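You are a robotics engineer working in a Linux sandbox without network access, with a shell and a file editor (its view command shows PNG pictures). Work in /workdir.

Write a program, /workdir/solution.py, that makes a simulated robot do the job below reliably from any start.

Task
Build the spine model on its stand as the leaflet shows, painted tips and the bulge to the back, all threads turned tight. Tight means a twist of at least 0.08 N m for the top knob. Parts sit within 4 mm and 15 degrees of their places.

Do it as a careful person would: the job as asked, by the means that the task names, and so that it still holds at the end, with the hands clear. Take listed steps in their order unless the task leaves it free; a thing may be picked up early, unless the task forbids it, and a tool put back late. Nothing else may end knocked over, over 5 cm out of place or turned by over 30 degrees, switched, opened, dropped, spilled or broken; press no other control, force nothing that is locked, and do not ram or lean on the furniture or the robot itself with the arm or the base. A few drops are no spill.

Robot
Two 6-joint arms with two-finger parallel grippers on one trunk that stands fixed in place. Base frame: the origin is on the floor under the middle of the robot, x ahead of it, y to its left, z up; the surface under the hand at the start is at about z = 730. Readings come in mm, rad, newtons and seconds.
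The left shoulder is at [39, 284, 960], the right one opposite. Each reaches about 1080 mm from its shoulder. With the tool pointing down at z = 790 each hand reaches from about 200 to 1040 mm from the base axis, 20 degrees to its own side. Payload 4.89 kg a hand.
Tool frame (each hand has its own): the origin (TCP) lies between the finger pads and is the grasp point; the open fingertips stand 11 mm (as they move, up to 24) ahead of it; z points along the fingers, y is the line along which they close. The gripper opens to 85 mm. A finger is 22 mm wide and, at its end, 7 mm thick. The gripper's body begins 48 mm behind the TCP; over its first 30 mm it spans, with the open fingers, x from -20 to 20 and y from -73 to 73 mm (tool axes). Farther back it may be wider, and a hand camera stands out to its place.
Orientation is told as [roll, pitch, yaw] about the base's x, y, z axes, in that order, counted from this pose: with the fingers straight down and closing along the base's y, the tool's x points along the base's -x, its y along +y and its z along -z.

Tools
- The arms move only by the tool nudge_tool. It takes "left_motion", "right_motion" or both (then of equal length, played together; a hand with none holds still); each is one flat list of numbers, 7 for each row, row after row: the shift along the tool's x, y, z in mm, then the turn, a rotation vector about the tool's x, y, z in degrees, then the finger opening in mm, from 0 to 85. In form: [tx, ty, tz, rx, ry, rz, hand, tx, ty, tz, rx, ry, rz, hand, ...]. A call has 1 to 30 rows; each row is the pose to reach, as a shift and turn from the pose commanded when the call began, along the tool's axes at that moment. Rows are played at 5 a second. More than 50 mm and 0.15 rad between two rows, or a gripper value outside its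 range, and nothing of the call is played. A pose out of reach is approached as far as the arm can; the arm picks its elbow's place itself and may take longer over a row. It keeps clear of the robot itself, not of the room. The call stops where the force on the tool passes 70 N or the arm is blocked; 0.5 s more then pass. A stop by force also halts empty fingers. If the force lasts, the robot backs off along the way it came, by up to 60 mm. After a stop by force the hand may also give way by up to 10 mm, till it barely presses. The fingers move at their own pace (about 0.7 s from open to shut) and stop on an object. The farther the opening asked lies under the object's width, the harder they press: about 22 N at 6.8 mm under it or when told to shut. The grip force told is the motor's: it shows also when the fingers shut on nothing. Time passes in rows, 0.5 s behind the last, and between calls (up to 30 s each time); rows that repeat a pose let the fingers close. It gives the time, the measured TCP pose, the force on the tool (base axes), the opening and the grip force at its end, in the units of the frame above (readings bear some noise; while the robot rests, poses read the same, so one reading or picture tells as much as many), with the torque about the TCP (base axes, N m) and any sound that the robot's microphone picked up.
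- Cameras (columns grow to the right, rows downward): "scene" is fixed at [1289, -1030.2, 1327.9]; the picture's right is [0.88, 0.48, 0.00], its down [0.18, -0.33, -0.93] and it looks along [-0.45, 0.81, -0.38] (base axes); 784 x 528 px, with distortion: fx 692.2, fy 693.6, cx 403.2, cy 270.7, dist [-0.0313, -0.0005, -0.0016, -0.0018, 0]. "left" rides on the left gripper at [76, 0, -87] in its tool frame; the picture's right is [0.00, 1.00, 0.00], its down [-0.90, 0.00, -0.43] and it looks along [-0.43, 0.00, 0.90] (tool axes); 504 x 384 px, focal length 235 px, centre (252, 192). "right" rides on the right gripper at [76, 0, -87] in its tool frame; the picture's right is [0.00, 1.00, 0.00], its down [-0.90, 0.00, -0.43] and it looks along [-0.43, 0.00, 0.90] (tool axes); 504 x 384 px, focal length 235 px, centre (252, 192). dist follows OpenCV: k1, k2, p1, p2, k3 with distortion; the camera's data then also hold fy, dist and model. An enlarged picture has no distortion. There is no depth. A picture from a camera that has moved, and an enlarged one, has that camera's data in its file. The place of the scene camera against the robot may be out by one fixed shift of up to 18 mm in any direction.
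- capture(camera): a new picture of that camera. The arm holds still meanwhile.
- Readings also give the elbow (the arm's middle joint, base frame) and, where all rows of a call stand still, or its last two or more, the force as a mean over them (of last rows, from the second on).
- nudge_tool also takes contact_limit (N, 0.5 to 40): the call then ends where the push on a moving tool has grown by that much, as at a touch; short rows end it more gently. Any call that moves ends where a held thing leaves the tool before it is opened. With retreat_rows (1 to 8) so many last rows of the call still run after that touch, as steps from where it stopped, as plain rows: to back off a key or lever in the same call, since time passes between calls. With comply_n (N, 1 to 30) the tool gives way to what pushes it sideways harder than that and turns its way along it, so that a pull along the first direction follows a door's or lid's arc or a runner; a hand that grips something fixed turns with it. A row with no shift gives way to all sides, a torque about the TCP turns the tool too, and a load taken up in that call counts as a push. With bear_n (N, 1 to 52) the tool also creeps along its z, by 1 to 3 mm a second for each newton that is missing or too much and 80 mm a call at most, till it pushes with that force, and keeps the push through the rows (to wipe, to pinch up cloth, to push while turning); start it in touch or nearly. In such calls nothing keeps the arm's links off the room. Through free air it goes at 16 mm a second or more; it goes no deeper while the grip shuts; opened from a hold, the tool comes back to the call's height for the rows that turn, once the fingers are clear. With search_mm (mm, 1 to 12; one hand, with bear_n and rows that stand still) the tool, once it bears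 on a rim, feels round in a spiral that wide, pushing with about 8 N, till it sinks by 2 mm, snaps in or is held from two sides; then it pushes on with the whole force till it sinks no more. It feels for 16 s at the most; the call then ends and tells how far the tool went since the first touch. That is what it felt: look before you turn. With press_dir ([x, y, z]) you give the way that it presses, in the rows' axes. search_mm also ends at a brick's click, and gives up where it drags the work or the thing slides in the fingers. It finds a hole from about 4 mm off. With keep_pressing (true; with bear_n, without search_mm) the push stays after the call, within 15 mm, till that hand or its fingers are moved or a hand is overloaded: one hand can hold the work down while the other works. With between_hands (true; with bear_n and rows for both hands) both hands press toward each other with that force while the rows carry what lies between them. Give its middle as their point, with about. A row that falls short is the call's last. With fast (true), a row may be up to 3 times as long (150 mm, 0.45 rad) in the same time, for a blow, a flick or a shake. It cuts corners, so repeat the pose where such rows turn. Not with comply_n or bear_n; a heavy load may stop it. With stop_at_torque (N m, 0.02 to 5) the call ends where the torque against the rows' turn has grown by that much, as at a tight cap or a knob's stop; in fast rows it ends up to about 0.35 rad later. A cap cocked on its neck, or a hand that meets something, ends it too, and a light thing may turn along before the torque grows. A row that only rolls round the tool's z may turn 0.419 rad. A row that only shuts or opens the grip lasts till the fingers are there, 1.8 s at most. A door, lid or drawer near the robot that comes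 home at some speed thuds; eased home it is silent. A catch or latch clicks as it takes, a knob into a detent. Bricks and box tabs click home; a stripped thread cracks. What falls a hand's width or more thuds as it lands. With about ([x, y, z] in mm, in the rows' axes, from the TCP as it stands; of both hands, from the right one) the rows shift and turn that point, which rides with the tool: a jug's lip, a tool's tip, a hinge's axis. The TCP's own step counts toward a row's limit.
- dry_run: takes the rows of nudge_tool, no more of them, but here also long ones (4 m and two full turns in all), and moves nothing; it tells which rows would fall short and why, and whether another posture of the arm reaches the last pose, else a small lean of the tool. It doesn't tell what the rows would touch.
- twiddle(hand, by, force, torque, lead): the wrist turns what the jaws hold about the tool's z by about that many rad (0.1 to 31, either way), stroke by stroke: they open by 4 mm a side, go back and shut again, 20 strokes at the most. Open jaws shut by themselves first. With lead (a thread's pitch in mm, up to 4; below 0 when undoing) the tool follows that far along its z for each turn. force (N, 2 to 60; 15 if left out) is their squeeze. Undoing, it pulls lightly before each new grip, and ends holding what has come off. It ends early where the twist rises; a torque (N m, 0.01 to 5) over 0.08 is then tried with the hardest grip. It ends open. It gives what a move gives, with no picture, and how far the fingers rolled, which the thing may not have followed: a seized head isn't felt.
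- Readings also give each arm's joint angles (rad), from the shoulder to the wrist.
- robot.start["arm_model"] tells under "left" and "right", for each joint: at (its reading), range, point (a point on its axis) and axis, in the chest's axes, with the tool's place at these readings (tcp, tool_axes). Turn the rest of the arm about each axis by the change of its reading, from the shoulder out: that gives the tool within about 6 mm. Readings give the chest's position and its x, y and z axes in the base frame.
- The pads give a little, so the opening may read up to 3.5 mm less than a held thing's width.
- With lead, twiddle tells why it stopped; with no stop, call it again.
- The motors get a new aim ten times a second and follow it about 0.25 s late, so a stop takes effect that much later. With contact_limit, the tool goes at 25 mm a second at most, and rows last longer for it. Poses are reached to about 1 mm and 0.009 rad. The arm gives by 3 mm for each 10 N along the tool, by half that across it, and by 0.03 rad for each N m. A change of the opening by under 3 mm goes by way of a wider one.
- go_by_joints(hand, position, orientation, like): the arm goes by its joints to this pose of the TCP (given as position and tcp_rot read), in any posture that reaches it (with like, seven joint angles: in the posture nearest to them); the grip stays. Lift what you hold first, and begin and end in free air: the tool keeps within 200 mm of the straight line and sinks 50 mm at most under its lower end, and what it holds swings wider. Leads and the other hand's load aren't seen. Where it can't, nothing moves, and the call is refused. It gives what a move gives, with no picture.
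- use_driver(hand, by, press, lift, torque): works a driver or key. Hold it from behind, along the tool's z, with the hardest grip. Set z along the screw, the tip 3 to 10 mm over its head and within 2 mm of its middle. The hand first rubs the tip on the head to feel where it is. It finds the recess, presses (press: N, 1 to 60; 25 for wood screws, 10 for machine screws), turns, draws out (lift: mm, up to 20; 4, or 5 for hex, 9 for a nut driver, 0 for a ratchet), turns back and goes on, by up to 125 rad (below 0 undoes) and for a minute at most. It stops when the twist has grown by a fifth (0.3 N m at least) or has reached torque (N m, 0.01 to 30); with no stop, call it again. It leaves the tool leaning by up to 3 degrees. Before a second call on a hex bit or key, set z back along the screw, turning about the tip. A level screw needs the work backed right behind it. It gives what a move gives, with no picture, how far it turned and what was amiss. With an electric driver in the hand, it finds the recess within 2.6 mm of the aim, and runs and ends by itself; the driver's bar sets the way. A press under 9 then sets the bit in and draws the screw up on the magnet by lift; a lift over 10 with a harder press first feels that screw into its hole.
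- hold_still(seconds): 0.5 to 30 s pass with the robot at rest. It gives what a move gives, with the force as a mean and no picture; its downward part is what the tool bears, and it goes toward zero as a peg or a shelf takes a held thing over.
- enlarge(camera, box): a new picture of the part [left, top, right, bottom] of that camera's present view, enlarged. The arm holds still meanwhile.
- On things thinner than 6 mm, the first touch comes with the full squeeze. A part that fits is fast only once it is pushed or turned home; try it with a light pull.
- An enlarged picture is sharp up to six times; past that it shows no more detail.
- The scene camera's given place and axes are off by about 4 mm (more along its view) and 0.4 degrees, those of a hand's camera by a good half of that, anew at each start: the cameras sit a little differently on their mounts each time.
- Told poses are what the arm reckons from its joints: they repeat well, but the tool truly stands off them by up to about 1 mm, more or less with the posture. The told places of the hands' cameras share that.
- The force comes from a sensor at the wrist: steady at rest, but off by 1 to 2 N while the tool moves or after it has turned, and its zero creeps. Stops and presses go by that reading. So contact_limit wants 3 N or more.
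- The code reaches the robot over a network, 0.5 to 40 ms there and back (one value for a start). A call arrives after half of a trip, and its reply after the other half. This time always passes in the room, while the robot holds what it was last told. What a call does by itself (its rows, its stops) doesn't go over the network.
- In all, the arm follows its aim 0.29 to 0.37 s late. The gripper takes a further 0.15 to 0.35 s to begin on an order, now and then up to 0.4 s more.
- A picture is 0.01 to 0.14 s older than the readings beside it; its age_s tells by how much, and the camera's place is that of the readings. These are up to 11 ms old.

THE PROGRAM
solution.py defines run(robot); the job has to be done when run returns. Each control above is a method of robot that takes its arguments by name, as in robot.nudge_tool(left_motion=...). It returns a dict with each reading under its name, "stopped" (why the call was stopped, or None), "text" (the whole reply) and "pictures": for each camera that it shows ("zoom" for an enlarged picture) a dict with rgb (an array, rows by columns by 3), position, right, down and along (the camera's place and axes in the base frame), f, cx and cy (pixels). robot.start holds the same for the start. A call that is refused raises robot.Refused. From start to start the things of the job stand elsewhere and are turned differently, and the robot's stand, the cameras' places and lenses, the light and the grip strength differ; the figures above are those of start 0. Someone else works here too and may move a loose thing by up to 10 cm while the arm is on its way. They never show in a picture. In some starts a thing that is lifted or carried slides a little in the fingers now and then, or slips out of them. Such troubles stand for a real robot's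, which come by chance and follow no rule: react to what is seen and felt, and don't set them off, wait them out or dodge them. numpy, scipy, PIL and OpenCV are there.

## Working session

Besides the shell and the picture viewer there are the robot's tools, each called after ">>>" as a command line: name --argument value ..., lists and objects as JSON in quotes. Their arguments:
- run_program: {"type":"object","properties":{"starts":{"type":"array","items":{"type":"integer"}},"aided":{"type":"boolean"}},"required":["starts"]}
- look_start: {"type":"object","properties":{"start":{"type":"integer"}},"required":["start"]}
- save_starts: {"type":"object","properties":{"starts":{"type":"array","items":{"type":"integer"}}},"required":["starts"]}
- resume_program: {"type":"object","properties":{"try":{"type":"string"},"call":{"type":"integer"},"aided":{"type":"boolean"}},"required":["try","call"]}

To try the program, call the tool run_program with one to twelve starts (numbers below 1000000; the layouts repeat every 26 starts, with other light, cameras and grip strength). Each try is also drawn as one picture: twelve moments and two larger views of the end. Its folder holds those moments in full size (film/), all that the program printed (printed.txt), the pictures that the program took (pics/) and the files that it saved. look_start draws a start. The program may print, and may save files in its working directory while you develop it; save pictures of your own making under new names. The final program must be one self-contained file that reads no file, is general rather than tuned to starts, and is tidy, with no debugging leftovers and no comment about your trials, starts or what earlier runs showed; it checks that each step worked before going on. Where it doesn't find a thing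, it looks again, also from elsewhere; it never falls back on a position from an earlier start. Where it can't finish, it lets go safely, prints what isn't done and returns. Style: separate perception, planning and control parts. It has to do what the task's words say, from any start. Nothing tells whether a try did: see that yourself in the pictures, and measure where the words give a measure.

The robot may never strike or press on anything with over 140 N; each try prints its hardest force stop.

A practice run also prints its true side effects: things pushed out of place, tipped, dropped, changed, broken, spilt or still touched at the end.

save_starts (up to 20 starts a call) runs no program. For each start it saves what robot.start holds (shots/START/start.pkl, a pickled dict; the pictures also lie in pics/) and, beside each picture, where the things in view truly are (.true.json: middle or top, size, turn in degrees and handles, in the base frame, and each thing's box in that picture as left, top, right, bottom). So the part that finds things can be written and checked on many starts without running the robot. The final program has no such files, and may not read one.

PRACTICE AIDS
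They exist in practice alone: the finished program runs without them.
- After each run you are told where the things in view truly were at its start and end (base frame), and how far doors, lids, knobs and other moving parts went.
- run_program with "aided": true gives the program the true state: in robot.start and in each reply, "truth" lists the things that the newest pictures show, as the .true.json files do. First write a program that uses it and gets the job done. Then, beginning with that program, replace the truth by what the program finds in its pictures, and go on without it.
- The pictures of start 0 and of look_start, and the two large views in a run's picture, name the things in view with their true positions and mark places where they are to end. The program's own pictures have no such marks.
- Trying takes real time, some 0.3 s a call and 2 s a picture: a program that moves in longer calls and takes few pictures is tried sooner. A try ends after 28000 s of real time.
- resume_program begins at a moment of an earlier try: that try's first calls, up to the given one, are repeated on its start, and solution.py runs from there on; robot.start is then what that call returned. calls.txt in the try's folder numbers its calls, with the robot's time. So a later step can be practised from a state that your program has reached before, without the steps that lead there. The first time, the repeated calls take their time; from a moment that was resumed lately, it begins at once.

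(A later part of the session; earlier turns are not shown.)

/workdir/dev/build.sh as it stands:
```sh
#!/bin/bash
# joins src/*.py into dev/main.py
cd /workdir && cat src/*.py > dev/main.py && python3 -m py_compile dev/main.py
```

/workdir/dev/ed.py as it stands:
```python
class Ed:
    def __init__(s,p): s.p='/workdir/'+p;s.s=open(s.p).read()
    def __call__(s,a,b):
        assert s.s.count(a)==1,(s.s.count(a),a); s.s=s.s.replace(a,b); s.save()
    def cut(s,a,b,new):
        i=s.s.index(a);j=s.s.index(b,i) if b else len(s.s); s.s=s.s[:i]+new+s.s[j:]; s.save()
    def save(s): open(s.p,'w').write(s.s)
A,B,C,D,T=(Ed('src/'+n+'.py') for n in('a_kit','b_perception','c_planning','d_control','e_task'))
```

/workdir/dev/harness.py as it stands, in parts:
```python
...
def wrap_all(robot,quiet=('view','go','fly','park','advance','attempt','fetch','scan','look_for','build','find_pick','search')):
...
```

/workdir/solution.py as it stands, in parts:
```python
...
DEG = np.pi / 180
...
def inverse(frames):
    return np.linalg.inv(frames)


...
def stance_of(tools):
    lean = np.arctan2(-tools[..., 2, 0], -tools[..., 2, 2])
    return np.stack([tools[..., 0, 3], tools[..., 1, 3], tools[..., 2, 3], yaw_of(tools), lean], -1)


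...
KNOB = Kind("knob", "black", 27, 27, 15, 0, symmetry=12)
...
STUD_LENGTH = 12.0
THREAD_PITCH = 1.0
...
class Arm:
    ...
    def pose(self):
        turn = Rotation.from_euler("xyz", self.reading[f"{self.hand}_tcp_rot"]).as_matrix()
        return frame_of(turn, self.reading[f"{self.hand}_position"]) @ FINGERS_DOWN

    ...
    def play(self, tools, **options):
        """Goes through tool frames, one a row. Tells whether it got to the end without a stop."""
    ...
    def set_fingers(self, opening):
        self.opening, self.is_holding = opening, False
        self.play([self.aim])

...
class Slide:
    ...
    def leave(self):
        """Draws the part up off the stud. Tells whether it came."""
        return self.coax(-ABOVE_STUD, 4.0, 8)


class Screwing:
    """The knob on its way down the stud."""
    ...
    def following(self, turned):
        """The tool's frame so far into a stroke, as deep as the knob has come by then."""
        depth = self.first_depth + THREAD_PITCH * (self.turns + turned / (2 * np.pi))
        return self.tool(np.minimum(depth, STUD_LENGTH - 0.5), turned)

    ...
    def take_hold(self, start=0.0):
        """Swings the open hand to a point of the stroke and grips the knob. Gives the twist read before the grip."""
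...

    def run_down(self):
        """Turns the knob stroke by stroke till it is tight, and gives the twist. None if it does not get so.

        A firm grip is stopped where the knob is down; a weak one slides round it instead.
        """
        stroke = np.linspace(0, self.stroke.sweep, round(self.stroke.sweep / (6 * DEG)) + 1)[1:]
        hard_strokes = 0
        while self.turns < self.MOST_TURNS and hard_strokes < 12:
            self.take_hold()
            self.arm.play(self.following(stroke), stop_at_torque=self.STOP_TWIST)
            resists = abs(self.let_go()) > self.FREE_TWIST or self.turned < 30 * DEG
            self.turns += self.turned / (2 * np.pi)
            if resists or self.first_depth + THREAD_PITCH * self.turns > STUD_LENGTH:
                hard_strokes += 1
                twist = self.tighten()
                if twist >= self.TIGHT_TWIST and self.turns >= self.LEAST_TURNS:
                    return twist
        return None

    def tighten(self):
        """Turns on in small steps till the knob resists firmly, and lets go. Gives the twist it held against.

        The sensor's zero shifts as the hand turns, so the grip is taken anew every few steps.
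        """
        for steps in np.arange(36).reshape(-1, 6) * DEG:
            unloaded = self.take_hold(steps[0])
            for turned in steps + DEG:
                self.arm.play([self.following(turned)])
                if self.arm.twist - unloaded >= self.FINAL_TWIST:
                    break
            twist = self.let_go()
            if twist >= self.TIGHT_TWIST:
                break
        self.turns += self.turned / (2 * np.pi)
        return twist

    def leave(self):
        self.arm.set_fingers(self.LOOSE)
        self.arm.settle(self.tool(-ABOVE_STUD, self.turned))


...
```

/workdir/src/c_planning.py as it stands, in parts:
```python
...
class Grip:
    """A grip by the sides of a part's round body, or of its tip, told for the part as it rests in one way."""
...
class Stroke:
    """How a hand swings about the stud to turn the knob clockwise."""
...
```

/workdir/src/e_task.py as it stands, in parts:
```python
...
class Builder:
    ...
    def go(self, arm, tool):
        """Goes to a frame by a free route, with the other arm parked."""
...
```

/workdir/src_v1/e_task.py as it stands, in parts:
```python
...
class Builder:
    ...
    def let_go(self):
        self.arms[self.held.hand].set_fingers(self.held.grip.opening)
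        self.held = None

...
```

```bash
cd /workdir && ls runs | tail -15; ls runs/043_start4211; cat runs/043_start4211/printed.txt; sed -n 490,530p runs/043_start4211/calls.txt | cut -c1-220; sed -n 1,224p src/d_control.py
```

```text
038_start3029
038_start3030
038_start3032
038_start3041
039_start3018
040_start3018
041_start3019
042_start3019
043_start4006
043_start4007
043_start4104
043_start4211
043_start4310
043_start4415
043_start4520
calls.txt
film
film.png
pics
printed.txt
solution.py
The knob is tight: it holds against 0.18 N m.
The spine model is built.
490 982.1 s nudge_tool
491 983.0 s nudge_tool
492 983.0 s enlarge
493 985.7 s nudge_tool
494 986.7 s nudge_tool
495 989.8 s nudge_tool
496 991.2 s nudge_tool
497 992.8 s nudge_tool
498 996.4 s nudge_tool
499 998.8 s nudge_tool
500 1000.8 s nudge_tool
501 1001.8 s nudge_tool
502 1007.5 s nudge_tool
503 1008.8 s nudge_tool
504 1009.7 s nudge_tool
505 1010.5 s nudge_tool
506 1012.4 s nudge_tool
507 1014.8 s nudge_tool
508 1016.1 s nudge_tool
509 1018.1 s nudge_tool
510 1019.0 s nudge_tool
511 1020.8 s nudge_tool
512 1023.5 s nudge_tool
513 1024.8 s nudge_tool
514 1026.8 s nudge_tool
515 1027.7 s nudge_tool
516 1029.1 s nudge_tool
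517 1031.4 s nudge_tool
518 1032.7 s nudge_tool
519 1034.5 s nudge_tool
520 1035.4 s nudge_tool
521 1036.8 s nudge_tool
522 1039.0 s nudge_tool
523 1040.3 s nudge_tool
524 1042.1 s nudge_tool
525 1043.0 s nudge_tool
526 1044.9 s nudge_tool
527 1047.2 s nudge_tool
528 1048.5 s nudge_tool
529 1050.3 s nudge_tool
530 1051.2 s nudge_tool


# ======================================================================================================
# Control
# ======================================================================================================

ROWS_PER_CALL = 30
PICTURE_SIZE = np.array([504, 384])
PAD_BOXES = {-1: [100, 215, 200, 315], 1: [304, 215, 404, 315]}
SQUEEZE = 10.0              # how far under a part's width the fingers are told to close


class Setback(Exception):
    """A step did not go as planned; it may be tried again."""


class Slipped(Setback):
    """The held part has left the fingers."""


def camera_of(data):
    return frame_of(np.array([data["right"], data["down"], data["along"]], float).T, data["position"])


class Arm:
    """One arm with its gripper and camera."""

    def __init__(self, robot, hand):
        self.robot, self.hand, self.reading = robot, hand, robot.start
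        self.aim = self.pose        # the pose last commanded, which rows are counted from
        self.opening = min(self.width, WIDE_OPEN)
        self.is_holding = False
        self.lens = self.shoot()
        self.mount = inverse(self.pose) @ camera_of(self.lens)
        self.camera_error = np.eye(4)

    @property
    def pose(self):
        turn = Rotation.from_euler("xyz", self.reading[f"{self.hand}_tcp_rot"]).as_matrix()
        return frame_of(turn, self.reading[f"{self.hand}_position"]) @ FINGERS_DOWN

    @property
    def force(self):
        return np.array(self.reading[f"{self.hand}_force"], float)

    @property
    def twist(self):
        """The torque on the tool about the vertical."""
        return float(self.reading[f"{self.hand}_moment"][2])

    @property
    def width(self):
        return float(self.reading[f"{self.hand}_gripper_width"])

    # ---- Pictures

    def shoot(self, box=None):
        if box is None:
            return self.robot.capture(camera=self.hand)["pictures"][self.hand]
        return self.robot.enlarge(camera=self.hand, box=[int(edge) for edge in box])["pictures"]["zoom"]

    def picture(self, data):
        return Picture(data, camera_of(data) @ self.camera_error)

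    def close_up(self, point, radius):
        view = Picture(self.lens, self.pose @ self.mount)
        pixels = view.project(point + radius * np.concatenate([view.camera[:3, :3].T, -view.camera[:3, :3].T]))
        box = [*np.clip(pixels.min(0), 0, PICTURE_SIZE - 40), *np.clip(pixels.max(0), 40, PICTURE_SIZE)]
        return self.picture(self.shoot(box))

    def pad_pictures(self):
        shots = [(side, self.shoot(box)) for side, box in PAD_BOXES.items()]
        return [(side, Picture(data, inverse(self.pose) @ camera_of(data))) for side, data in shots]

    def calibrate(self, pad_pictures):
        self.camera_error = inverse(self.mount) @ mount_correction(pad_pictures) @ self.mount

    # ---- Motion

    def play(self, tools, **options):
        """Goes through tool frames, one a row. Tells whether it got to the end without a stop."""
        for first in range(0, len(tools), ROWS_PER_CALL):
            some, rows = list(tools[first:first + ROWS_PER_CALL]), []
            for tool in some:
                rows += [*point_in(inverse(self.aim) @ tool), *turn_between(self.aim, tool) / DEG, self.opening]
            self.reading = self.robot.nudge_tool(**{f"{self.hand}_motion": [float(value) for value in rows]}, **options)
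            stop = self.reading["stopped"]
            if not stop:
                self.aim = some[-1]
            elif "on the row's line" in stop:
                passed = [blend(a, b, share) for a, b in zip([self.aim] + some, some) for share in np.linspace(0, 1, 9)]
                self.aim = min(passed, key=self.miss)
            else:
                self.aim = self.pose
            if self.is_holding and self.width < self.opening + 2:
                self.is_holding = False
                raise Slipped(f"a part slipped out of the {self.hand} hand")
            if stop:
                return False
        return True

    def miss(self, tool):
        """How far the tool stands off a frame; a degree counts as a mm."""
        return distance(self.pose, tool) + np.linalg.norm(turn_between(self.pose, tool)) / DEG

    def glide(self, goal, step=15.0, **options):
        count = max(distance(self.aim, goal) / step, np.linalg.norm(turn_between(self.aim, goal)) / 0.12, 1)
        count = int(np.ceil(count))
        return self.play([blend(self.aim, goal, (row + 1) / count) for row in range(count)], **options)

    def take_stock(self, trust=1.0):
        """In free air the tool is about where it was told to be, which stops errors in the aim from adding up."""
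        self.aim = frame_of(blend(self.aim, self.pose, 0.3)[:3, :3], point_in(blend(self.aim, self.pose, trust)))

    def travel(self, stances):
        """Moves through free air by straight steps in stance."""
        step = 30.0 if self.is_holding else 40.0
        for a, b in zip(stances, stances[1:]):
            count = int(max(np.linalg.norm(b[:3] - a[:3]) / step, np.linalg.norm(b[3:] - a[3:]) / 0.115)) + 1
            shares = np.r_[np.arange(0.5, count), count] / count
            if not self.play(tool_frame(a + shares[:, None] * (b - a))) or self.miss(self.aim) > 15:
                self.aim = self.pose
                raise Setback(f"the {self.hand} arm was held up on its way")
            self.take_stock()

    def settle(self, goal):
        """Goes a short way through free air, which tells more exactly where the tool is."""
        self.glide(goal, 10.0)
        self.take_stock(0.5)

    # ---- The fingers

    def set_fingers(self, opening):
        self.opening, self.is_holding = opening, False
        self.play([self.aim])

    def close_on(self, width, squeeze=SQUEEZE):
        """Tells whether the fingers met something of that width."""
        self.set_fingers(max(width - squeeze, 0.0))
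        return abs(self.width - width) < 3.5

    def gauge_at(self, tool, clear):
        """Lets go, feels how wide the thing is at another frame close by, and grips it as before."""
        former, widths = (self.aim, self.opening), []
        for goal, opening in ((tool, SQUEEZE), former):
            self.set_fingers(clear)
            self.glide(goal, 3.0)
            self.set_fingers(opening)
            widths.append(self.width)
        return widths[0]


class Slide:
    """A part on its way down the bar to its seat."""
    ROLL = 8 * DEG      # by about this much a disc may roll between the fingers

    def __init__(self, arm, stand, seat, grip, in_hand):
        self.arm, self.stand, self.seat, self.grip, self.in_hand = arm, stand, seat, grip, in_hand
        self.shift = np.zeros(2)    # found by feel: to the stand's back and to its left
        self.turn = 0.0             # and about the bar

    def tool(self, depth):
        return threading_pose(self.stand @ frame(*self.shift), self.grip.kind, depth, self.turn) @ self.in_hand

    @property
    def depth(self):
        depths = np.arange(-ABOVE_STUD - 10, seat_depth(0) + 20, 5.0)
        return float(np.interp(-self.arm.pose[2, 3], [-self.tool(depth)[2, 3] for depth in depths], depths))

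    def move(self, depth, step, **options):
        start = self.depth
        depths = np.linspace(start, depth, int(abs(depth - start) / step) + 2)[1:]
        return self.arm.play([self.tool(each) for each in depths], **options)

    def coax(self, depth, step, push):
        """Goes to a depth in gentle pushes, giving way to the bar, while they gain. Tells whether it got there."""
        while True:
            start = self.depth
            self.move(start + np.clip(depth - start, -60, 60), step, contact_limit=push)
            sideways = (self.arm.force @ self.stand[:3, :3])[:2]
            self.shift += np.sign(sideways) * np.clip(0.25 * (np.abs(sideways) - 1.5), 0, 1.2)
            left = abs(depth - self.depth)
            if left < 2.5 or left > abs(depth - start) - 1:
                return left < 2.5

    def enter(self):
        """Feels the slot over the stud and then over the bar's wider end. Tells whether it went on."""
        at_stud = [2.0, -2.0, 4.0, -4.0, 6.0, -6.0]
        at_bar = [(left, turn) for left in (0.0, 2.5, -2.5) for turn in (0.0, self.ROLL, -self.ROLL)][1:]
        self.arm.settle(self.tool(-9))
        while not self.coax(min(STUD_LENGTH + 10, self.seat), 1.0, 4):
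            untried = at_bar if self.depth > STUD_LENGTH / 2 else at_stud
            self.move(self.depth - 5, 3.0)
            if not untried:
                return False
            if untried is at_bar:
                self.shift[1], self.turn = untried.pop(0)
            else:
                self.shift[0] = untried.pop(0)
            self.arm.glide(self.tool(self.depth), 4.0)
        return True

    def lower(self):
        """Follows the bar. Tells whether the part came to rest at the depth of its seat."""
        if self.depth < self.seat - 8 and not self.coax(self.seat - 6, 4.0, 10):
            return False
        for _ in range(2):
            if not self.move(self.seat + 6, 0.7, contact_limit=4) and abs(self.depth - self.seat) < 3:
                return True
        return False

    def feel_for(self):
        """Lets a part on the bar find its seat by itself, and feels for it there. Tells whether it sits."""
        for depth in (STUD_LENGTH, self.seat):
            if depth == self.seat or self.depth < depth:
                self.arm.set_fingers(self.grip.opening)
                is_there = self.coax(depth - 1.5, 4.0, 6) and self.arm.close_on(self.grip.width)
        return is_there and self.lower()

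    def leave(self):
        """Draws the part up off the stud. Tells whether it came."""
        return self.coax(-ABOVE_STUD, 4.0, 8)
```

```bash
cd /workdir && cat > dev/x_twist3.py <<'EOF'
import sys; sys.path.insert(0,'/workdir/dev')
from harness import *
def run(robot):
    R=wrap_all(robot);b=Builder(R);arm=min(b.arms.values(),key=lambda a:a.pose[2,3])
    st=stance_of(arm.pose);print(arm.hand,st/[1,1,1,DEG,DEG],arm.width,robot.start[arm.hand+'_grip_force'],arm.force,arm.twist)
    lean=round(st[4]/DEG/10)*10*DEG
    stroke=Stroke(lean,round(st[3]/DEG/10)*10*DEG,90*DEG)
    knob=arm.pose@inverse(Grip(KNOB,0.,lean).hold);stud=np.r_[knob[:2,3],1074]
    s=Screwing(arm,stroke,stud);s.turns=0;s.first_depth=1074-knob[2,3];print(s.first_depth,stud)
    s.let_go()
    for k in range(2):
        s.take_hold()
        for a in range(0,91,10):
            arm.play([s.following(a*DEG-5*DEG*(a>0)),s.following(a*DEG)]);print('held',a,arm.force,arm.reading[arm.hand+'_moment'])
        print(s.let_go())
        for a in range(90,-1,-10):
            arm.play([s.following(a*DEG+5*DEG*(a<90)),s.following(a*DEG)]);print('open',a,arm.force,arm.reading[arm.hand+'_moment'])
    for k in range(3):
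        s.take_hold()
        arm.play(s.following(np.arange(6,91,6)*DEG),stop_at_torque=0.2);print(arm.reading['text'][:700]);print(s.turned/DEG,s.let_go())
EOF
cp dev/x_twist3.py solution.py; grep -n "class Stroke" -A 50 src/c_planning.py; grep -n "def tighten_knob" -B45 -A 40 src/e_task.py
```

```text
415:class Stroke:
416-    """How a hand swings about the stud to turn the knob clockwise."""
417-    lean: float
418-    heading: float          # at which it begins
419-    sweep: float
420-
421-    def tool(self, stud, depth, turned=0.0):
422-        return frame(*stud) @ frame(z=-depth, yaw=self.heading - turned) @ Grip(KNOB, 0.0, self.lean).hold
423-
424-
425-def plan_stroke(hand, scene):
426-    """The most upright stroke that is long enough and well within a hand's reach, or None."""
427-    headings = np.arange(180, -180, -10) * DEG
428-    for sweep, lean in itertools.product((150, 90, 60), np.arange(0, 41, 10) * DEG):
429-        tools = Stroke(lean, 0.0, 0.0).tool(point_in(scene.stand), -ABOVE_STUD, -headings)
430-        slack = slack_at_stand(hand, scene, tools, gripper_spheres(WIDE_OPEN))
431-        least = np.min([np.roll(slack, -ahead) for ahead in range(sweep // 10 + 1)], 0)
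432-        if least.max() > 20:
433-            merit = np.where(least > 20, np.minimum(least, 60) - 5 * np.abs(headings - sweep * DEG / 2), -np.inf)
434-            return Stroke(lean, headings[merit.argmax()], sweep * DEG)
435-    return None
436-
437-
438-# ---- Looking, taking and setting down ----------------------------------------------------------------
439-
440-VIEW_POINT = np.array([50.0, 0.0, 100.0])       # in the tool's frame: where the camera sees past the fingers
441-NOMINAL_EYE = np.array([76.0, 0.0, -87.0])
442-LEEWAYS = (0.0, 3.0, 7.0, 12.0, 20.0)
443-
444-
445-def plan_look(hand, scene, point, near, back_off=0.0):
446-    """A free tool frame, as like `near` as may be, from which the camera looks steeply down on a point."""
447-    heading, lean, farther = np.array(list(itertools.product(
448-        np.arange(0, 360, 15) * DEG, np.arange(-10, 50, 10) * DEG, (0, 60, 140)))).T
449-    seen_at = VIEW_POINT + np.outer(farther + back_off, unit(VIEW_POINT - NOMINAL_EYE))
450-    tools = frame(*point, heading, -lean) @ FINGERS_DOWN @ frame(*-seen_at.T)
451-    obstacles = scene.obstacles()
452-    space = Space(hand, obstacles, gripper_spheres(WIDE_OPEN))
453-    sight_lines = point + unit(apply(tools, [NOMINAL_EYE]) - point) * np.arange(85, 180 + back_off, 15)[:, None]
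454-    hidden = (obstacles.query(sight_lines, distance_upper_bound=30)[0] < 30).any(1)
455-    turn = np.abs(space.stances(tools)[:, 3] - space.stances(near[None])[0, 3])
456-    cost = turn + 4 * np.abs(lean) + farther / 50 + 8 * hidden
457-    free = space.is_free(tools, TRAVEL_MARGIN)
458-    return tools[free][cost[free].argmin()] if free.any() else None
459-
460-
461-def places_to_search(scene, first):
462-    """Points all over the table, those nearest to a given one first."""
463-    grid = np.mgrid[-675:676:150, -675:676:150, 0:1].reshape(3, -1).T + [*scene.stand[:2, 3], TABLE_Z]
464-    return sorted(grid[scene.inside_table(grid) > -20], key=lambda point: np.linalg.norm(point - first))
465-
241-        arm, kind = (self.screwing.arm, KNOB) if self.held is None else (self.arms[self.held.hand], self.held.part.kind)
242-        pick, self.held, self.screwing = self.held, None, None
243-        self.doubts.append(point_in(arm.pose))
244-        self.scene.overturned.discard(kind)
245-        self.scene.fallen.add(kind)
246-        if pick is not None:
247-            arm.set_fingers(pick.grip.opening)
248-            if arm.pose[2, 3] < TABLE_Z + 70:
249-                arm.settle(pick.grip.backed_off(arm.aim))
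250-
251-    # ---- Building
252-
253-    def thread(self):
254-        """Guides the held part over the stud and down the bar, and lets go of it on its seat."""
255-        arm, grip = self.arms[self.held.hand], self.held.grip
256-        slide = Slide(arm, self.stand_for[arm.hand], seat_depth(self.scene.stacked), grip, self.in_hand)
257-        self.go(arm, slide.tool(-ABOVE_STUD))
258-        sits = False
259-        with contextlib.suppress(Slipped):
260-            if slide.enter():
261-                self.stand_for[arm.hand] = slide.stand @ frame(*np.clip(slide.shift / 2, -1, 1))
262-                sits = slide.lower()
263-            elif slide.leave():
264-                del self.stand_for[arm.hand]
265-                raise Setback(f"the {grip.kind.name} did not go onto the bar")
266-        sits = sits or slide.feel_for()
267-        arm.set_fingers(grip.opening)
268-        arm.settle(withdrawn(arm.aim))
269-        if not sits:
270-            raise Slipped(f"the {grip.kind.name} did not reach its seat")
271-        self.held = None
272-        self.scene.stack_one()
273-
274-    def start_knob(self):
275-        """Sets the held knob on the stud."""
276-        arm = self.arms[self.held.hand]
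277-        screwing = Screwing(arm, plan_stroke(arm.hand, self.scene), point_in(self.stand_for[arm.hand]))
278-        self.go(arm, screwing.tool(-ABOVE_STUD))
279-        with contextlib.suppress(Slipped):
280-            if not screwing.enter():
281-                del self.stand_for[arm.hand]
282-                raise Setback("the knob did not go onto the stud")
283-        screwing.let_go()
284-        self.held, self.screwing = None, screwing
285-
286:    def tighten_knob(self):
287-        try:
288-            twist = self.screwing.run_down()
289-        finally:
290-            self.screwing.leave()
291-        if twist is None:
292-            raise DeadEnd("the knob is on the stud, but does not come down tight")
293-        print(f"The knob is tight: it holds against {twist:.2f} N m.")
294-        self.screwing = None
295-        self.scene.stack_one()
296-
297-    def find_pick(self):
298-        """Plans the next pick, looking again, and farther afield, while there is none."""
299-        scene = self.scene
300-        place = self.doubts[-1] if self.doubts else point_in(scene.stand)
301-        while self.doubts:
302-            self.look_around(self.doubts.pop())
303-        self.search(scene.candidates, place)
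304-        pick = plan_pick(scene)
305-        if pick is None and self.surveys < SURVEYS:
306-            self.survey()
307-            pick = plan_pick(scene)
308-        if pick is None:
309-            trouble = "cannot be reached" if scene.candidates() else "is nowhere to be seen"
310-            raise DeadEnd(f"the {scene.wanted.name} {trouble}")
311-        return pick
312-
313-    def advance(self):
314-        """Puts the next part on the stand, or brings that a step nearer."""
315-        if self.scene.stand is None:
316-            self.survey()
317-        if self.screwing is not None:
318-            self.tighten_knob()
319-            return
320-        pick = self.find_pick()
321-        if not self.fetch(pick):
322-            return
323-        if pick.spot is not None:
324-            self.set_down(pick.spot, insist=pick.part.leans)
325-        elif pick.part.kind is KNOB:
326-            self.start_knob()
```

>>> resume_program --try "043_start4211" --call 511

```text
start 4211: the program ran to its end; ended at 1098 s after 66 calls; force stops 0; side effects: none; picture: runs/044_start4211/film.png
truly, at the start (base frame, mm): large disc middle [1076.0, -182.0, 735.0], turned 173.0 degrees; red marked vertebra middle [642.0, 76.0, 745.0], turned -123.0 degrees; bulging disc middle [970.0, -144.0, 735.0], turned 177.0 degrees; orange marked vertebra middle [435.0, 40.0, 745.0], turned -53.0 degrees; large disc middle [734.0, -280.0, 735.0], turned 163.0 degrees; yellow marked vertebra middle [572.0, -144.0, 744.0], turned -37.0 degrees; large disc middle [670.0, -183.0, 735.0], turned -58.0 degrees; green marked vertebra middle [607.0, 229.0, 744.0], turned -135.0 degrees; large disc middle [901.0, -75.0, 735.0], turned 137.0 degrees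; teal marked vertebra middle [714.0, 173.0, 743.0], turned -164.0 degrees; small disc middle [845.0, -131.0, 734.0], turned -101.0 degrees; blue marked vertebra middle [536.0, -43.0, 742.0], turned -43.0 degrees; small disc middle [914.0, -190.0, 734.0], turned -22.0 degrees; purple marked vertebra middle [493.0, 155.0, 741.0], turned 179.0 degrees; small disc middle [956.0, -286.0, 734.0], turned 129.0 degrees; top knob middle [820.0, 93.0, 737.0], turned 164.0 degrees
truly, at the end (base frame, mm): large disc middle [744.0, -54.0, 964.0], turned 135.0 degrees; red marked vertebra middle [760.0, -41.0, 844.0], turned -45.0 degrees; bulging disc middle [744.0, -55.0, 855.0], turned -44.0 degrees; orange marked vertebra middle [756.0, -42.0, 877.0], turned -45.0 degrees; large disc middle [741.0, -58.0, 928.0], turned 135.0 degrees; yellow marked vertebra middle [757.0, -43.0, 911.0], turned -45.0 degrees; large disc middle [739.0, -59.0, 891.0], turned -45.0 degrees; green marked vertebra middle [759.0, -40.0, 945.0], turned -45.0 degrees; large disc middle [747.0, -51.0, 819.0], turned 136.0 degrees; teal marked vertebra middle [764.0, -37.0, 977.0], turned -46.0 degrees; small disc middle [747.0, -51.0, 997.0], turned -45.0 degrees; blue marked vertebra middle [766.0, -34.0, 1010.0], turned -45.0 degrees; small disc middle [750.0, -49.0, 1028.0], turned -45.0 degrees; purple marked vertebra middle [768.0, -32.0, 1041.0], turned -45.0 degrees; small disc middle [751.0, -48.0, 1057.0], turned 134.0 degrees; top knob middle [751.0, -48.0, 1074.0], turned -156.0 degrees
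, -0.43, 0.33]
open 50 [-1.6 -2.5 -2.4] [0.2, -0.41, 0.27]
open 40 [-1.9 -2.  -1.6] [0.2, -0.36, 0.18]
open 30 [-0.5 -1.5 -1.1] [0.14, -0.17, 0.16]
open 20 [-0.1 -1.3 -1.2] [0.18, -0.11, 0.11]
open 10 [-0.6 -0.4  0.2] [0.02, -0.06, 0.0]
open 0 [ 0.2 -0.1  0. ] [0.01, 0.04, 0.01]
t: 1080.1
left_position: [743.1, -47.9, 1096.9]
left_tcp_rot: [-0.004, -0.7, -0.001]
left_force: [-1.1, -3.6, -1.6]
left_moment: [0.24, -0.32, 0.22]
left_gripper_width: 26.0
left_grip_force: 20.9
left_joint angles: [0.534, 0.572, 0.0, 1.243, 2.443, 1.901, 0.422]
left_elbow: [253.9, 296.9, 1317.0]
right_position: [450.9, -429.9, 1151.4]
right_tcp_rot: [0.0, 0.005, 0.003]
right_force: [-0.9, -2.6, -0.5]
right_moment: [0.32, -0.15, 0.02]
right_gripper_width: 50.8
right_grip_force: 0.0
right_joint angles: [-0.374, -0.293, 0.0, 1.794, 1.497, 1.573, -0.377]
right_elbow: [-51.0, -369.0, 1366.9]
left joints allow a turn about the tool's z of: [3.491, -2.618]
chest position: [-0.1, 0.1, 960.0]
chest 
40.20494005841558 0.01999999999999999
t: 1088.4
left_position: [743.6, -46.7, 1096.3]
left_tcp_rot: [-0.002, -0.7, -0.146]
left_force: [0.0, -3.5, -2.4]
left_moment: [0.32, -0.23, 0.33]
left_gripper_width: 26.0
left_grip_force: 20.2
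left_joint angles: [0.503, 0.546, 0.0, 1.292, 2.508, 1.794, 0.276]
left_elbow: [249.9, 307.8, 1323.1]
right_position: [450.8, -429.9, 1151.4]
right_tcp_rot: [0.0, 0.005, 0.003]
right_force: [-0.5, -2.7, -0.4]
right_moment: [0.33, -0.08, 0.02]
right_gripper_width: 50.8
right_grip_force: 0.1
right_joint angles: [-0.374, -0.293, 0.0, 1.794, 1.497, 1.573, -0.377]
right_elbow: [-51.2, -369.0, 1367.0]
left joints allow a turn about the tool's z of: [3.316, -2.793]
chest position: [-0.1, 0.1, 960.0]
chest a
48.43900577562233 0.030000000000000027
t: 1096.8
left_position: [742.9, -48.2, 1095.9]
left_tcp_rot: [-0.003, -0.696, 0.054]
left_force: [-1.8, -3.3, -1.7]
left_moment: [0.34, -0.39, 0.2]
left_gripper_width: 26.0
left_grip_force: 21.1
left_joint angles: [0.545, 0.585, 0.0, 1.218, 2.409, 1.937, 0.48]
left_elbow: [257.0, 293.0, 1315.0]
right_position: [450.8, -429.8, 1151.5]
right_tcp_rot: [0.0, 0.005, 0.003]
right_force: [-1.0, -2.3, -0.5]
right_moment: [0.3, -0.15, 0.03]
right_gripper_width: 50.8
right_grip_force: 0.1
right_joint angles: [-0.374, -0.291, 0.0, 1.794, 1.497, 1.573, -0.377]
right_elbow: [-51.0, -368.9, 1367.0]
left joints allow a turn about the tool's z of: [3.491, -2.443]
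chest position: [-0.1, 0.1, 960.0]
chest ax
37.016234213490314 -0.01999999999999999
```

```bash
cd /workdir && cp dev/main.py solution.py; head -46 runs/044_start4211/printed.txt; tail -18 runs/044_start4211/log.txt | cut -c1-300
```

```text
left [ 745.3   -52.8  1096.5    40.22   39.94] 26.0 21.0 [ 0.1 -0.3 -0.3] 0.01
6.476886461108506 [ 751.17  -47.84 1074.  ]
held 0 [-0.5  0.1 -0.2] [-0.03, -0.07, -0.06]
held 10 [-0.6 -0.3 -0.1] [0.08, -0.08, 0.06]
held 20 [-1.1 -0.8 -0.9] [0.07, -0.18, 0.06]
held 30 [-0.3 -1.6 -1. ] [0.22, -0.15, 0.2]
held 40 [-2.1 -2.2 -1.8] [0.06, -0.34, 0.22]
held 50 [-2.  -3.4 -2. ] [0.15, -0.34, 0.35]
held 60 [-4.6 -2.1 -2.3] [0.22, -0.35, 0.36]
held 70 [-4.6 -2.1 -3.2] [0.21, -0.26, 0.37]
held 80 [-6.5 -3.9 -3. ] [0.35, -0.36, 0.54]
held 90 [-5.5 -4.9 -3.7] [0.33, -0.3, 0.55]
0.07000000000000006
open 90 [-2.4 -5.3 -4.6] [0.2, -0.57, 0.49]
open 80 [-2.  -4.5 -3.1] [0.27, -0.47, 0.45]
open 70 [-2.2 -4.3 -3.5] [0.28, -0.53, 0.44]
open 60 [-1.8 -2.7 -2.8] [0.17, -0.43, 0.3]
open 50 [-1.1 -1.8 -2. ] [0.14, -0.31, 0.17]
open 40 [-1.  -2.1 -1.8] [0.21, -0.32, 0.2]
open 30 [-1.  -2.1 -1.8] [0.23, -0.28, 0.17]
open 20 [-1.  -0.7 -0.9] [0.08, -0.21, 0.04]
open 10 [-0.2 -0.5 -0.8] [0.08, -0.1, 0.04]
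open 0 [-0.8  0.1  0.1] [-0.04, -0.08, -0.06]
held 0 [0.  0.  0.5] [-0.02, 0.04, 0.02]
held 10 [ 0.  -0.4  0.1] [0.07, -0.04, 0.05]
held 20 [-0.2 -2.   0.1] [0.15, -0.03, 0.14]
held 30 [-0.7 -1.4 -1.2] [0.19, -0.17, 0.17]
held 40 [-1.2 -2.3 -1.8] [0.12, -0.27, 0.3]
held 50 [-1.2 -3.1 -2. ] [0.09, -0.28, 0.3]
held 60 [-0.9 -2.3 -2.5] [0.26, -0.4, 0.36]
held 70 [-1.7 -4.2 -3.7] [0.16, -0.51, 0.47]
held 80 [-2.8 -4.7 -3.4] [0.28, -0.56, 0.52]
held 90 [-6.1 -3.9 -3.1] [0.28, -0.56, 0.56]
0.050000000000000044
open 90 [-2.9 -4.8 -3.7] [0.21, -0.58, 0.5]
open 80 [-2.7 -4.5 -3.4] [0.24, -0.56, 0.49]
open 70 [-2.5 -3.2 -3.2] [0.15, -0.56, 0.39]
open 60 [-2.  -2.9 -2.5] [0.21, -0.43, 0.33]
open 50 [-1.6 -2.5 -2.4] [0.2, -0.41, 0.27]
open 40 [-1.9 -2.  -1.6] [0.2, -0.36, 0.18]
open 30 [-0.5 -1.5 -1.1] [0.14, -0.17, 0.16]
open 20 [-0.1 -1.3 -1.2] [0.18, -0.11, 0.11]
open 10 [-0.6 -0.4  0.2] [0.02, -0.06, 0.0]
open 0 [ 0.2 -0.1  0. ] [0.01, 0.04, 0.01]
t: 1080.1
left_position: [743.1, -47.9, 1096.9]
       55 nudge l 15 {'stop_at_torque': 0.2} [743.1, -47.9, 1096.9] [-1.1, -3.6, -1.6] [0.24, -0.32, 0.22] 26.0 stopped in row 8 (left hand): the torque grew by the amount asked; the commanded pose is now the measured one 
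[55 t=1080] let_go
       56 nudge l 1 {} [743.1, -48.0, 1096.8] [-1.3, -2.0, -1.3] [0.2, -0.33, 0.2] 37.2  
    => let_go 0.01999999999999999 0 6.476886461108506 [ 750.82  -47.85 1074.  ]
       57 nudge l 6 {} [744.9, -52.6, 1096.3] [1.1, 0.2, 0.2] [-0.04, 0.09, 0.03] 37.2  
       58 nudge l 1 {} [744.8, -52.5, 1096.3] [0.1, 0.4, 0.1] [-0.06, -0.02, -0.02] 37.2  
       59 nudge l 1 {} [745.0, -52.9, 1096.3] [-0.2, -0.1, 0.3] [0.0, -0.06, 0.01] 26.4  
       60 nudge l 15 {'stop_at_torque': 0.2} [743.6, -46.7, 1096.3] [0.0, -3.5, -2.4] [0.32, -0.23, 0.33] 26.0 stopped in row 9 (left hand): the torque grew by the amount asked; the commanded pose is now the measured one 
[60 t=1088] let_go
       61 nudge l 1 {} [743.5, -46.8, 1096.3] [-0.8, -2.9, -2.0] [0.26, -0.26, 0.3] 37.2  
    => let_go 0.030000000000000027 0 6.476886461108506 [ 750.87  -47.89 1074.  ]
       62 nudge l 7 {} [744.9, -53.1, 1096.7] [1.1, -0.1, 0.1] [0.03, 0.14, 0.07] 37.2  
       63 nudge l 1 {} [745.1, -52.9, 1096.8] [0.2, 0.5, -0.3] [-0.02, 0.01, -0.02] 37.2  
       64 nudge l 1 {} [744.8, -52.9, 1095.8] [1.4, 0.3, 0.0] [-0.03, 0.18, 0.06] 26.0  
       65 nudge l 15 {'stop_at_torque': 0.2} [742.9, -48.2, 1095.9] [-1.8, -3.3, -1.7] [0.34, -0.39, 0.2] 26.0 stopped in row 7 (left hand): the torque grew by the amount asked; the commanded pose is now the measured one 
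[65 t=1097] let_go
       66 nudge l 1 {} [742.9, -48.3, 1095.9] [-2.5, -2.7, -1.1] [0.28, -0.43, 0.22] 37.2  
    => let_go -0.01999999999999999 0 6.476886461108506 [ 750.91  -47.92 1074.  ]
```

```bash
cd /workdir && grep "=> " runs/042_start3019/log.txt | cut -c1-60 | head -40; cat runs/042_start3019/printed.txt | head; grep -h "knob is tight" runs/043*/printed.txt; grep -l "crack" runs/*/log.txt runs/*/printed.txt 2>/dev/null | head
```

```text
    => let_go 0.01 5 6.235452095430219 [ 821.82  -48.15 1074
    => let_go 0.060000000000000005 5 6.235452095430219 [ 821
    => let_go -0.010000000000000002 5.25 6.235452095430219 [
    => let_go 0.01 5.5 6.235452095430219 [ 821.86  -48.37 10
    => let_go -0.02 5.75 6.235452095430219 [ 821.82  -48.39 
    => let_go 0.24000000000000002 5.99 6.235452095430219 [ 8
    => tighten 0.24000000000000002 5.99 6.235452095430219 [ 
    => run_down 0.24000000000000002 5.99 6.235452095430219 [
    => let_go 0.2 5.99 6.235452095430219 [ 821.85  -48.44 10
    => let_go 0.18 6.24 6.235452095430219 [ 821.86  -48.47 1
    => tighten 0.18 6.26 6.235452095430219 [ 821.86  -48.47 
    => run_down 0.18 6.26 6.235452095430219 [ 821.86  -48.47
    => let_go -0.010000000000000002 6.26 6.235452095430219 [
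    => let_go 0.06 6.33 6.235452095430219 [ 821.82  -48.49 1
    => let_go 0.01 6.33 6.235452095430219 [ 821.86  -48.51 1
    => let_go -0.04000000000000001 6.33 6.235452095430219 [ 
    => let_go 0.31 6.33 6.235452095430219 [ 821.44  -48.39 1
    => tighten 0.31 6.4 6.235452095430219 [ 821.44  -48.39 1
    => run_down 0.31 6.4 6.235452095430219 [ 821.44  -48.39 
    => let_go -0.039999999999999994 6.4 6.235452095430219 [ 
    => let_go 0.03 6.59 6.235452095430219 [ 821.41  -48.42 1
    => let_go -0.030000000000000006 6.59 6.235452095430219 [
    => let_go 0.26 6.59 6.235452095430219 [ 821.23  -48.36 1
    => tighten 0.26 6.63 6.235452095430219 [ 821.23  -48.36 
    => run_down 0.26 6.63 6.235452095430219 [ 821.23  -48.36
    => let_go 0.05 6.63 6.235452095430219 [ 821.23  -48.39 1
    => let_go 0.060000000000000005 6.66 6.235452095430219 [ 
    => let_go 0.25 6.66 6.235452095430219 [ 821.22  -48.39 1
    => tighten 0.25 6.69 6.235452095430219 [ 821.22  -48.39 
    => run_down 0.25 6.69 6.235452095430219 [ 821.22  -48.39
right [ 821.    -50.6  1092.6    69.94   19.88] 26.1 13.0
6.235452095430219 [ 821.83  -48.15 1074.  ]
0.24000000000000002 5.992902911733365 28
0.18 6.259569578400032 43
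0.31 6.398163311753794 87
0.26 6.634993037260643 119
0.25 6.689714918855273 141
The knob is tight: it holds against 0.36 N m.
The knob is tight: it holds against 0.51 N m.
The knob is tight: it holds against 0.25 N m.
The knob is tight: it holds against 0.18 N m.
The knob is tight: it holds against 0.24 N m.
The knob is tight: it holds against 0.33 N m.
The knob is tight: it holds against 0.29 N m.
```

```bash
cd /workdir/dev && python3 - <<'EOF'
from ed import *
D.cut('    def run_down(self):','    def leave(self):\n        self.arm.set_fingers(self.LOOSE)','''    def run_down(self):
        """Turns the knob stroke by stroke till it is tight, and gives the twist. None if it jams or never gets so.

        A firm grip is stopped where the knob is down; a weak one slides round it instead.
        """
        stroke = np.linspace(0, self.stroke.sweep, round(self.stroke.sweep / (6 * DEG)) + 1)[1:]
        jams = 0
        while self.turns < self.MOST_TURNS and jams < 4:
            self.take_hold()
            self.arm.play(self.following(stroke), stop_at_torque=self.STOP_TWIST)
            resists = abs(self.let_go()) > self.FREE_TWIST or self.turned < 30 * DEG
            self.turns += self.turned / (2 * np.pi)
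            if resists or self.first_depth + THREAD_PITCH * self.turns > STUD_LENGTH:
                twist = self.tighten()
                if twist is not None and self.turns >= self.LEAST_TURNS:
                    return twist
                jams += twist is not None
        return None

    def tighten(self):
        """Turns on bite by bite till the knob resists firmly twice in a row. Gives that twist; None if it is free."""
        for start in np.arange(0, 36, 6) * DEG:
            if self.bite(start) >= self.TIGHT_TWIST:
                twist = self.bite(start)
                if twist >= self.TIGHT_TWIST:
                    return twist
        self.turns += self.turned / (2 * np.pi)
        return None

    def bite(self, start):
        """Grips, turns by a few degrees and lets go. Gives the twist that the knob held against.

        The sensor's zero shifts as the hand turns, so only a short turn measures well.
        """
        unloaded = self.take_hold(start)
        for turned in start + np.arange(1, 7) * DEG:
            self.arm.play([self.following(turned)])
            if self.arm.twist - unloaded >= self.FINAL_TWIST:
                break
        return self.let_go()

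''')
EOF
cd .. && bash dev/build.sh && python3 dev/lint.py; head -3 runs/042_start3019/calls.txt; tail -3 runs/042_start3019/calls.txt; wc -l runs/042_start3019/calls.txt; echo "import sys; sys.path.insert(0,'/workdir/dev'); from harness import run" > solution.py; cat src/e_task.py
```

```text
unused def run 2070
0 []
1 0.0 s capture
2 0.1 s capture
3 1.6 s nudge_tool
762 1488.0 s nudge_tool
763 1488.9 s nudge_tool
764 1490.4 s nudge_tool
764 runs/042_start3019/calls.txt


# ======================================================================================================
# The job
# ======================================================================================================

STATIONS = ((400, 200, -5), (600, 130, 0), (770, 170, 15), (750, 400, 10))  # x, y to the hand's side, lean in degrees
TILES = ([20, 0, 290, 206], [214, 0, 484, 206])
ATTEMPTS = 24       # for each step of the leaflet
SURVEYS = 4


class DeadEnd(Exception):
    """Trying again would not help."""


class Builder:
    def __init__(self, robot):
        self.robot = robot
        self.arms = {hand: Arm(robot, hand) for hand in HANDS}
        self.scene = Scene()
        self.surveys = 0
        self.stand_for = {}     # the stand as each hand has measured it
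        self.doubts = []        # places where things are not as the scene has them
        self.held = None        # the pick whose part is in a hand
        self.in_hand = None     # how far the tool stands off its planned hold on that part
        self.screwing = None    # set while the knob is on the stud

    # ---- Moving about

    def fly(self, arm, tool):
        """Goes straight to a frame; for use above everything on the table."""
        arm.travel(stance_of(np.array([arm.aim, tool])))

    def go(self, arm, tool):
        """Goes to a frame by a free route, with the other arm parked."""
        for other in self.arms.values():
            if other is not arm:
                self.park(other)
        spheres = self.held.grip.spheres(loaded=True) if arm.is_holding else gripper_spheres(arm.opening)
        route = Space(arm.hand, self.scene.obstacles(), spheres).route(
            arm.aim, tool, lambda points: self.scene.inside_table(points) > (50 if arm.is_holding else -150))
        if route is None:
            raise Setback(f"the {arm.hand} arm has no free way")
        arm.travel(route)

    def park(self, arm):
        if arm.miss(parked(arm.hand)) < 15:
            return
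        if self.scene.stand is None:
            self.fly(arm, raised(arm.aim, SURVEY_Z - arm.aim[2, 3]))
            self.fly(arm, parked(arm.hand))
        else:
            self.go(arm, parked(arm.hand))

    # ---- Looking

    def scan(self, arm, nearer):
        """Pictures from above one side of the table: triples of full ones from places close by, and enlarged ones."""
        triples, tiles, pads = [], [], []
        for x, y, lean in STATIONS:
            triples.append([])
            for back, out in ((40, 0), (0, 40), (0, 0)):
                place = x - back - nearer, SIDE[arm.hand] * (y + out - nearer), SURVEY_Z
                self.fly(arm, tool_frame([*place, 0, lean * DEG]))
                triples[-1].append(arm.shoot())
            tiles += [arm.shoot(box) for box in TILES]
            pads += arm.pad_pictures()
        self.fly(arm, parked(arm.hand))
        arm.calibrate(pads)
        return [[arm.picture(data) for data in triple] for triple in triples], [arm.picture(data) for data in tiles]

    def survey(self):
        """Looks over the whole table with both hands, each time from other places, and draws up the scene."""
        scene = self.scene
        if self.surveys == SURVEYS:
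            raise DeadEnd("the stand cannot be made out")
        for arm in self.arms.values():
            self.park(arm)
            arm.set_fingers(WIDE_OPEN)
        scans = [self.scan(arm, 20 * self.surveys) for arm in self.arms.values()]
        triples, tiles = (left + right for left, right in zip(*scans))
        self.surveys += 1
        self.stand_for = {}
        scene.stand = find_stand([triple[-1] for triple in triples], tiles)
        if scene.stand is None:
            raise Setback("the stand was not found")
        points = np.concatenate([edge_points(view, neighbours) for *neighbours, view in triples])
        scene.table, scene.loose, scene.failed_grips = table_outline(points), [], []
        for part in best_sightings(tiles, scene.stand):
            scene.note(part)
        scene.map_clutter(points)
        if self.surveys == 1 and len(scene.loose) < len(LEAFLET):
            self.search(lambda: len(scene.loose) >= len(LEAFLET), point_in(scene.stand))
            scene.map_clutter(points)

    def measure_stand(self, arm):
        """Finds the stud from close by, with the hand held as it will be for threading."""
        stand, pictures = self.scene.stand, []
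        views = stand @ tool_frame([[0, 0, 48, turn * DEG, THREADING_LEAN] for turn in range(-60, 61, 10)])
        views = views[Space(arm.hand, self.scene.obstacles(), gripper_spheres(WIDE_OPEN)).is_free(views)]
        if len(views) < 3:
            raise Setback("the stud cannot be seen from enough sides")
        for view in views[[0, len(views) // 2, -1]]:
            self.go(arm, view)
            arm.set_fingers(WIDE_OPEN)
            pictures.append(arm.close_up(point_in(stand, z=-12), 28))
        measured = fit_stud(pictures, stand)
        if measured is None:
            self.survey()
            measured = self.scene.stand
            if distance(measured, stand) > 6:
                raise Setback("the stand has been moved")
        self.stand_for[arm.hand] = measured

    def view(self, arm, point, near, back_off):
        """Brings a hand's camera over a point. Tells whether it could."""
        view = plan_look(arm.hand, self.scene, point, near, back_off)
        if view is not None:
            self.go(arm, view)
            arm.set_fingers(WIDE_OPEN)
        return view is not None

    def look_for(self, kind, arm, point, near, radius, back_off=0.0):
        """Notes the parts that lie around a point, and gives them. None if the hand cannot see there.

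        Parts of the given kind are also found where they stand on end or lean on something.
        """
        stand = self.scene.stand
        if not self.view(arm, point, near, back_off):
            return None
        picture = arm.close_up(point, radius)
        parts = find_parts(picture, stand)
        if not any(part.kind is kind for part in parts):
            parts += find_on_end(picture, kind, stand)
        if len(slots_of(picture, kind, stand)) > sum(part.kind is kind for part in parts):
            sides = point + 60 * arm.aim[:3, 1] * [[1], [-1]]
            if self.view(arm, max(sides, key=lambda side: np.linalg.norm(side - point_in(stand))), arm.aim, back_off):
                leaning = find_leaning([picture, arm.close_up(point, radius)], kind, stand)
                parts += [part for part in leaning if all(distance(part.pose, other.pose) > 15 for other in parts)]
        return [self.scene.note(part) for part in parts]

    def look_around(self, point):
        for arm in sorted(self.arms.values(), key=lambda each: np.linalg.norm(point_in(each.aim) - point)):
            with contextlib.suppress(Setback):
                if self.look_for(self.scene.wanted, arm, np.append(point[:2], TABLE_Z), arm.aim, 150, 170) is not None:
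                    return

    def search(self, is_found, first):
        for point in places_to_search(self.scene, first):
            if is_found():
                return
            self.look_around(point)

    def inspect(self, pick):
        """A pick made exact by a close look at its part; None if it has to be planned anew."""
        part = pick.part
        seen = self.look_for(part.kind, self.arms[pick.hand], part.centre, pick.tool, 62)
        if seen is None:
            raise Setback(f"there is no place to see the {part.kind.name} from")
        self.scene.forget(part)
        for other in reversed(seen):
            if other.kind is part.kind and distance(other.pose, part.pose) < 20:
                return updated_pick(self.scene, pick, other)
        self.doubts.append(part.centre)
        return None

    # ---- Handling parts

    def is_upside_down(self, pick):
        """Tells this of a part that has just been gripped: of a vertebra by its label, of the knob by its boss."""
        arm, part = self.arms[pick.hand], pick.part
        if part.kind is KNOB and KNOB in self.scene.fallen:
            return abs(arm.gauge_at(raised(pick.tool, 9.5), pick.grip.opening) - BOSS_WIDTH) < 3
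        return part.kind.is_vertebra and label_is_inverted(arm.close_up(point_in(part.pose, -12, 0, 12), 25), part)

    def take(self, pick):
        arm, grip, part = self.arms[pick.hand], pick.grip, pick.part
        arm.opening = grip.opening
        self.go(arm, grip.backed_off(pick.tool))
        arm.settle(grip.backed_off(pick.tool, HOVER - 10))
        fault = None
        if not arm.glide(pick.tool, 3.0, contact_limit=5) and arm.miss(pick.tool) > 2.5:
            fault = f"the fingers met something on their way to the {part.kind.name}"
        elif not arm.close_on(grip.width):
            fault = f"the fingers did not close on the {part.kind.name}"
        elif pick.spot is None and self.is_upside_down(pick):
            fault = f"the {part.kind.name} lies upside down"
            self.scene.overturned.add(part.kind)
        self.scene.forget(part)
        if fault:
            arm.set_fingers(grip.opening)
            arm.settle(grip.backed_off(pick.tool))
            self.doubts.append(part.centre)
            raise Setback(fault)
        self.held, arm.is_holding = pick, True
        self.in_hand = frame(*point_in(inverse(pick.tool) @ arm.pose) * [1, 0, 1])
        arm.settle(raised(pick.tool, HOVER + 5))

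    def fetch(self, pick):
        """Takes a part, unless a close look shows that the pick has to be planned anew. Tells whether it did."""
        try:
            if pick.spot is None and pick.hand not in self.stand_for:
                self.measure_stand(self.arms[pick.hand])
            pick = self.inspect(pick)
            if pick is not None:
                self.take(pick)
            return pick is not None
        except Setback:
            self.scene.failed_grips.append(pick.tool)
            raise

    def set_down(self, spot, insist=False):
        """Lowers the held part till it touches, and lets go; if something is in the way, only when insisting."""
        arm, grip = self.arms[self.held.hand], self.held.grip
        part, tool = Part(grip.kind, spot), spot @ grip.hold
        self.go(arm, raised(tool, HOVER))
        arm.settle(raised(tool, HOVER - 10))
        if arm.glide(raised(tool, 4), 3.0, contact_limit=4):
            arm.glide(raised(tool, -2), 0.8, contact_limit=3)
        if arm.pose[2, 3] > tool[2, 3] + 6:
            self.doubts.append(part.centre)
            if not insist:
                arm.settle(raised(tool, HOVER))
                raise Setback(f"something lies where the {grip.kind.name} was to be set down")
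        arm.set_fingers(grip.opening)
        self.held = None
        if part.quarters != UPSIDE_DOWN:
            self.scene.overturned.discard(part.kind)
        self.scene.note(part)
        arm.settle(grip.backed_off(arm.aim))

    def put_aside(self):
        """Sets the held part down on a free spot, or else where it came from."""
        pick = self.held
        spot = plan_spot(self.scene, pick, pick.part.quarters, away_from=self.doubts)
        self.set_down(pick.part.pose if spot is None else spot, insist=True)

    def note_loss(self):
        """Takes in that the part has left the hand, and raises a low hand clear of it."""
        arm, kind = (self.screwing.arm, KNOB) if self.held is None else (self.arms[self.held.hand], self.held.part.kind)
        pick, self.held, self.screwing = self.held, None, None
        self.doubts.append(point_in(arm.pose))
        self.scene.overturned.discard(kind)
        self.scene.fallen.add(kind)
        if pick is not None:
            arm.set_fingers(pick.grip.opening)
            if arm.pose[2, 3] < TABLE_Z + 70:
                arm.settle(pick.grip.backed_off(arm.aim))

    # ---- Building

    def thread(self):
        """Guides the held part over the stud and down the bar, and lets go of it on its seat."""
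        arm, grip = self.arms[self.held.hand], self.held.grip
        slide = Slide(arm, self.stand_for[arm.hand], seat_depth(self.scene.stacked), grip, self.in_hand)
        self.go(arm, slide.tool(-ABOVE_STUD))
        sits = False
        with contextlib.suppress(Slipped):
            if slide.enter():
                self.stand_for[arm.hand] = slide.stand @ frame(*np.clip(slide.shift / 2, -1, 1))
                sits = slide.lower()
            elif slide.leave():
                del self.stand_for[arm.hand]
                raise Setback(f"the {grip.kind.name} did not go onto the bar")
        sits = sits or slide.feel_for()
        arm.set_fingers(grip.opening)
        arm.settle(withdrawn(arm.aim))
        if not sits:
            raise Slipped(f"the {grip.kind.name} did not reach its seat")
        self.held = None
        self.scene.stack_one()

    def start_knob(self):
        """Sets the held knob on the stud."""
        arm = self.arms[self.held.hand]
        screwing = Screwing(arm, plan_stroke(arm.hand, self.scene), point_in(self.stand_for[arm.hand]))
        self.go(arm, screwing.tool(-ABOVE_STUD))
        with contextlib.suppress(Slipped):
            if not screwing.enter():
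                del self.stand_for[arm.hand]
                raise Setback("the knob did not go onto the stud")
        screwing.let_go()
        self.held, self.screwing = None, screwing

    def tighten_knob(self):
        try:
            twist = self.screwing.run_down()
        finally:
            self.screwing.leave()
        if twist is None:
            raise DeadEnd("the knob is on the stud, but does not come down tight")
        print(f"The knob is tight: it holds against {twist:.2f} N m.")
        self.screwing = None
        self.scene.stack_one()

    def find_pick(self):
        """Plans the next pick, looking again, and farther afield, while there is none."""
        scene = self.scene
        place = self.doubts[-1] if self.doubts else point_in(scene.stand)
        while self.doubts:
            self.look_around(self.doubts.pop())
        self.search(scene.candidates, place)
        pick = plan_pick(scene)
        if pick is None and self.surveys < SURVEYS:
            self.survey()
            pick = plan_pick(scene)
        if pick is None:
            trouble = "cannot be reached" if scene.candidates() else "is nowhere to be seen"
            raise DeadEnd(f"the {scene.wanted.name} {trouble}")
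        return pick

    def advance(self):
        """Puts the next part on the stand, or brings that a step nearer."""
        if self.scene.stand is None:
            self.survey()
        if self.screwing is not None:
            self.tighten_knob()
            return
        pick = self.find_pick()
        if not self.fetch(pick):
            return
        if pick.spot is not None:
            self.set_down(pick.spot, insist=pick.part.leans)
        elif pick.part.kind is KNOB:
            self.start_knob()
        else:
            self.thread()

    def attempt(self, action):
        """Frees the hands and does something. Tells whether that went without a setback."""
        try:
            if self.held is not None:
                self.put_aside()
            action()
            return True
        except (Setback, self.robot.Refused) as setback:
            print(f"Setback: {setback}.")
            if isinstance(setback, Slipped):
                self.note_loss()
            return False

    def build(self):
        for step, kind in enumerate(LEAFLET):
            for _ in range(ATTEMPTS):
                self.attempt(self.advance)
                if self.scene.stacked > step:
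                    break
            else:
                raise DeadEnd(f"the {kind.name} could not be put on")

    def stand_clear(self):
        """Leaves both hands empty and parked."""
        for _ in range(3):
            if self.attempt(lambda: [self.park(arm) for arm in self.arms.values()]):
                return


def run(robot):
    builder = Builder(robot)
    try:
        builder.build()
        print("The spine model is built.")
    except DeadEnd as reason:
        left = ", ".join(kind.name for kind in LEAFLET[builder.scene.stacked:])
        print(f"Not finished: {reason}. Still to do: {left}.")
    finally:
        builder.stand_clear()
```

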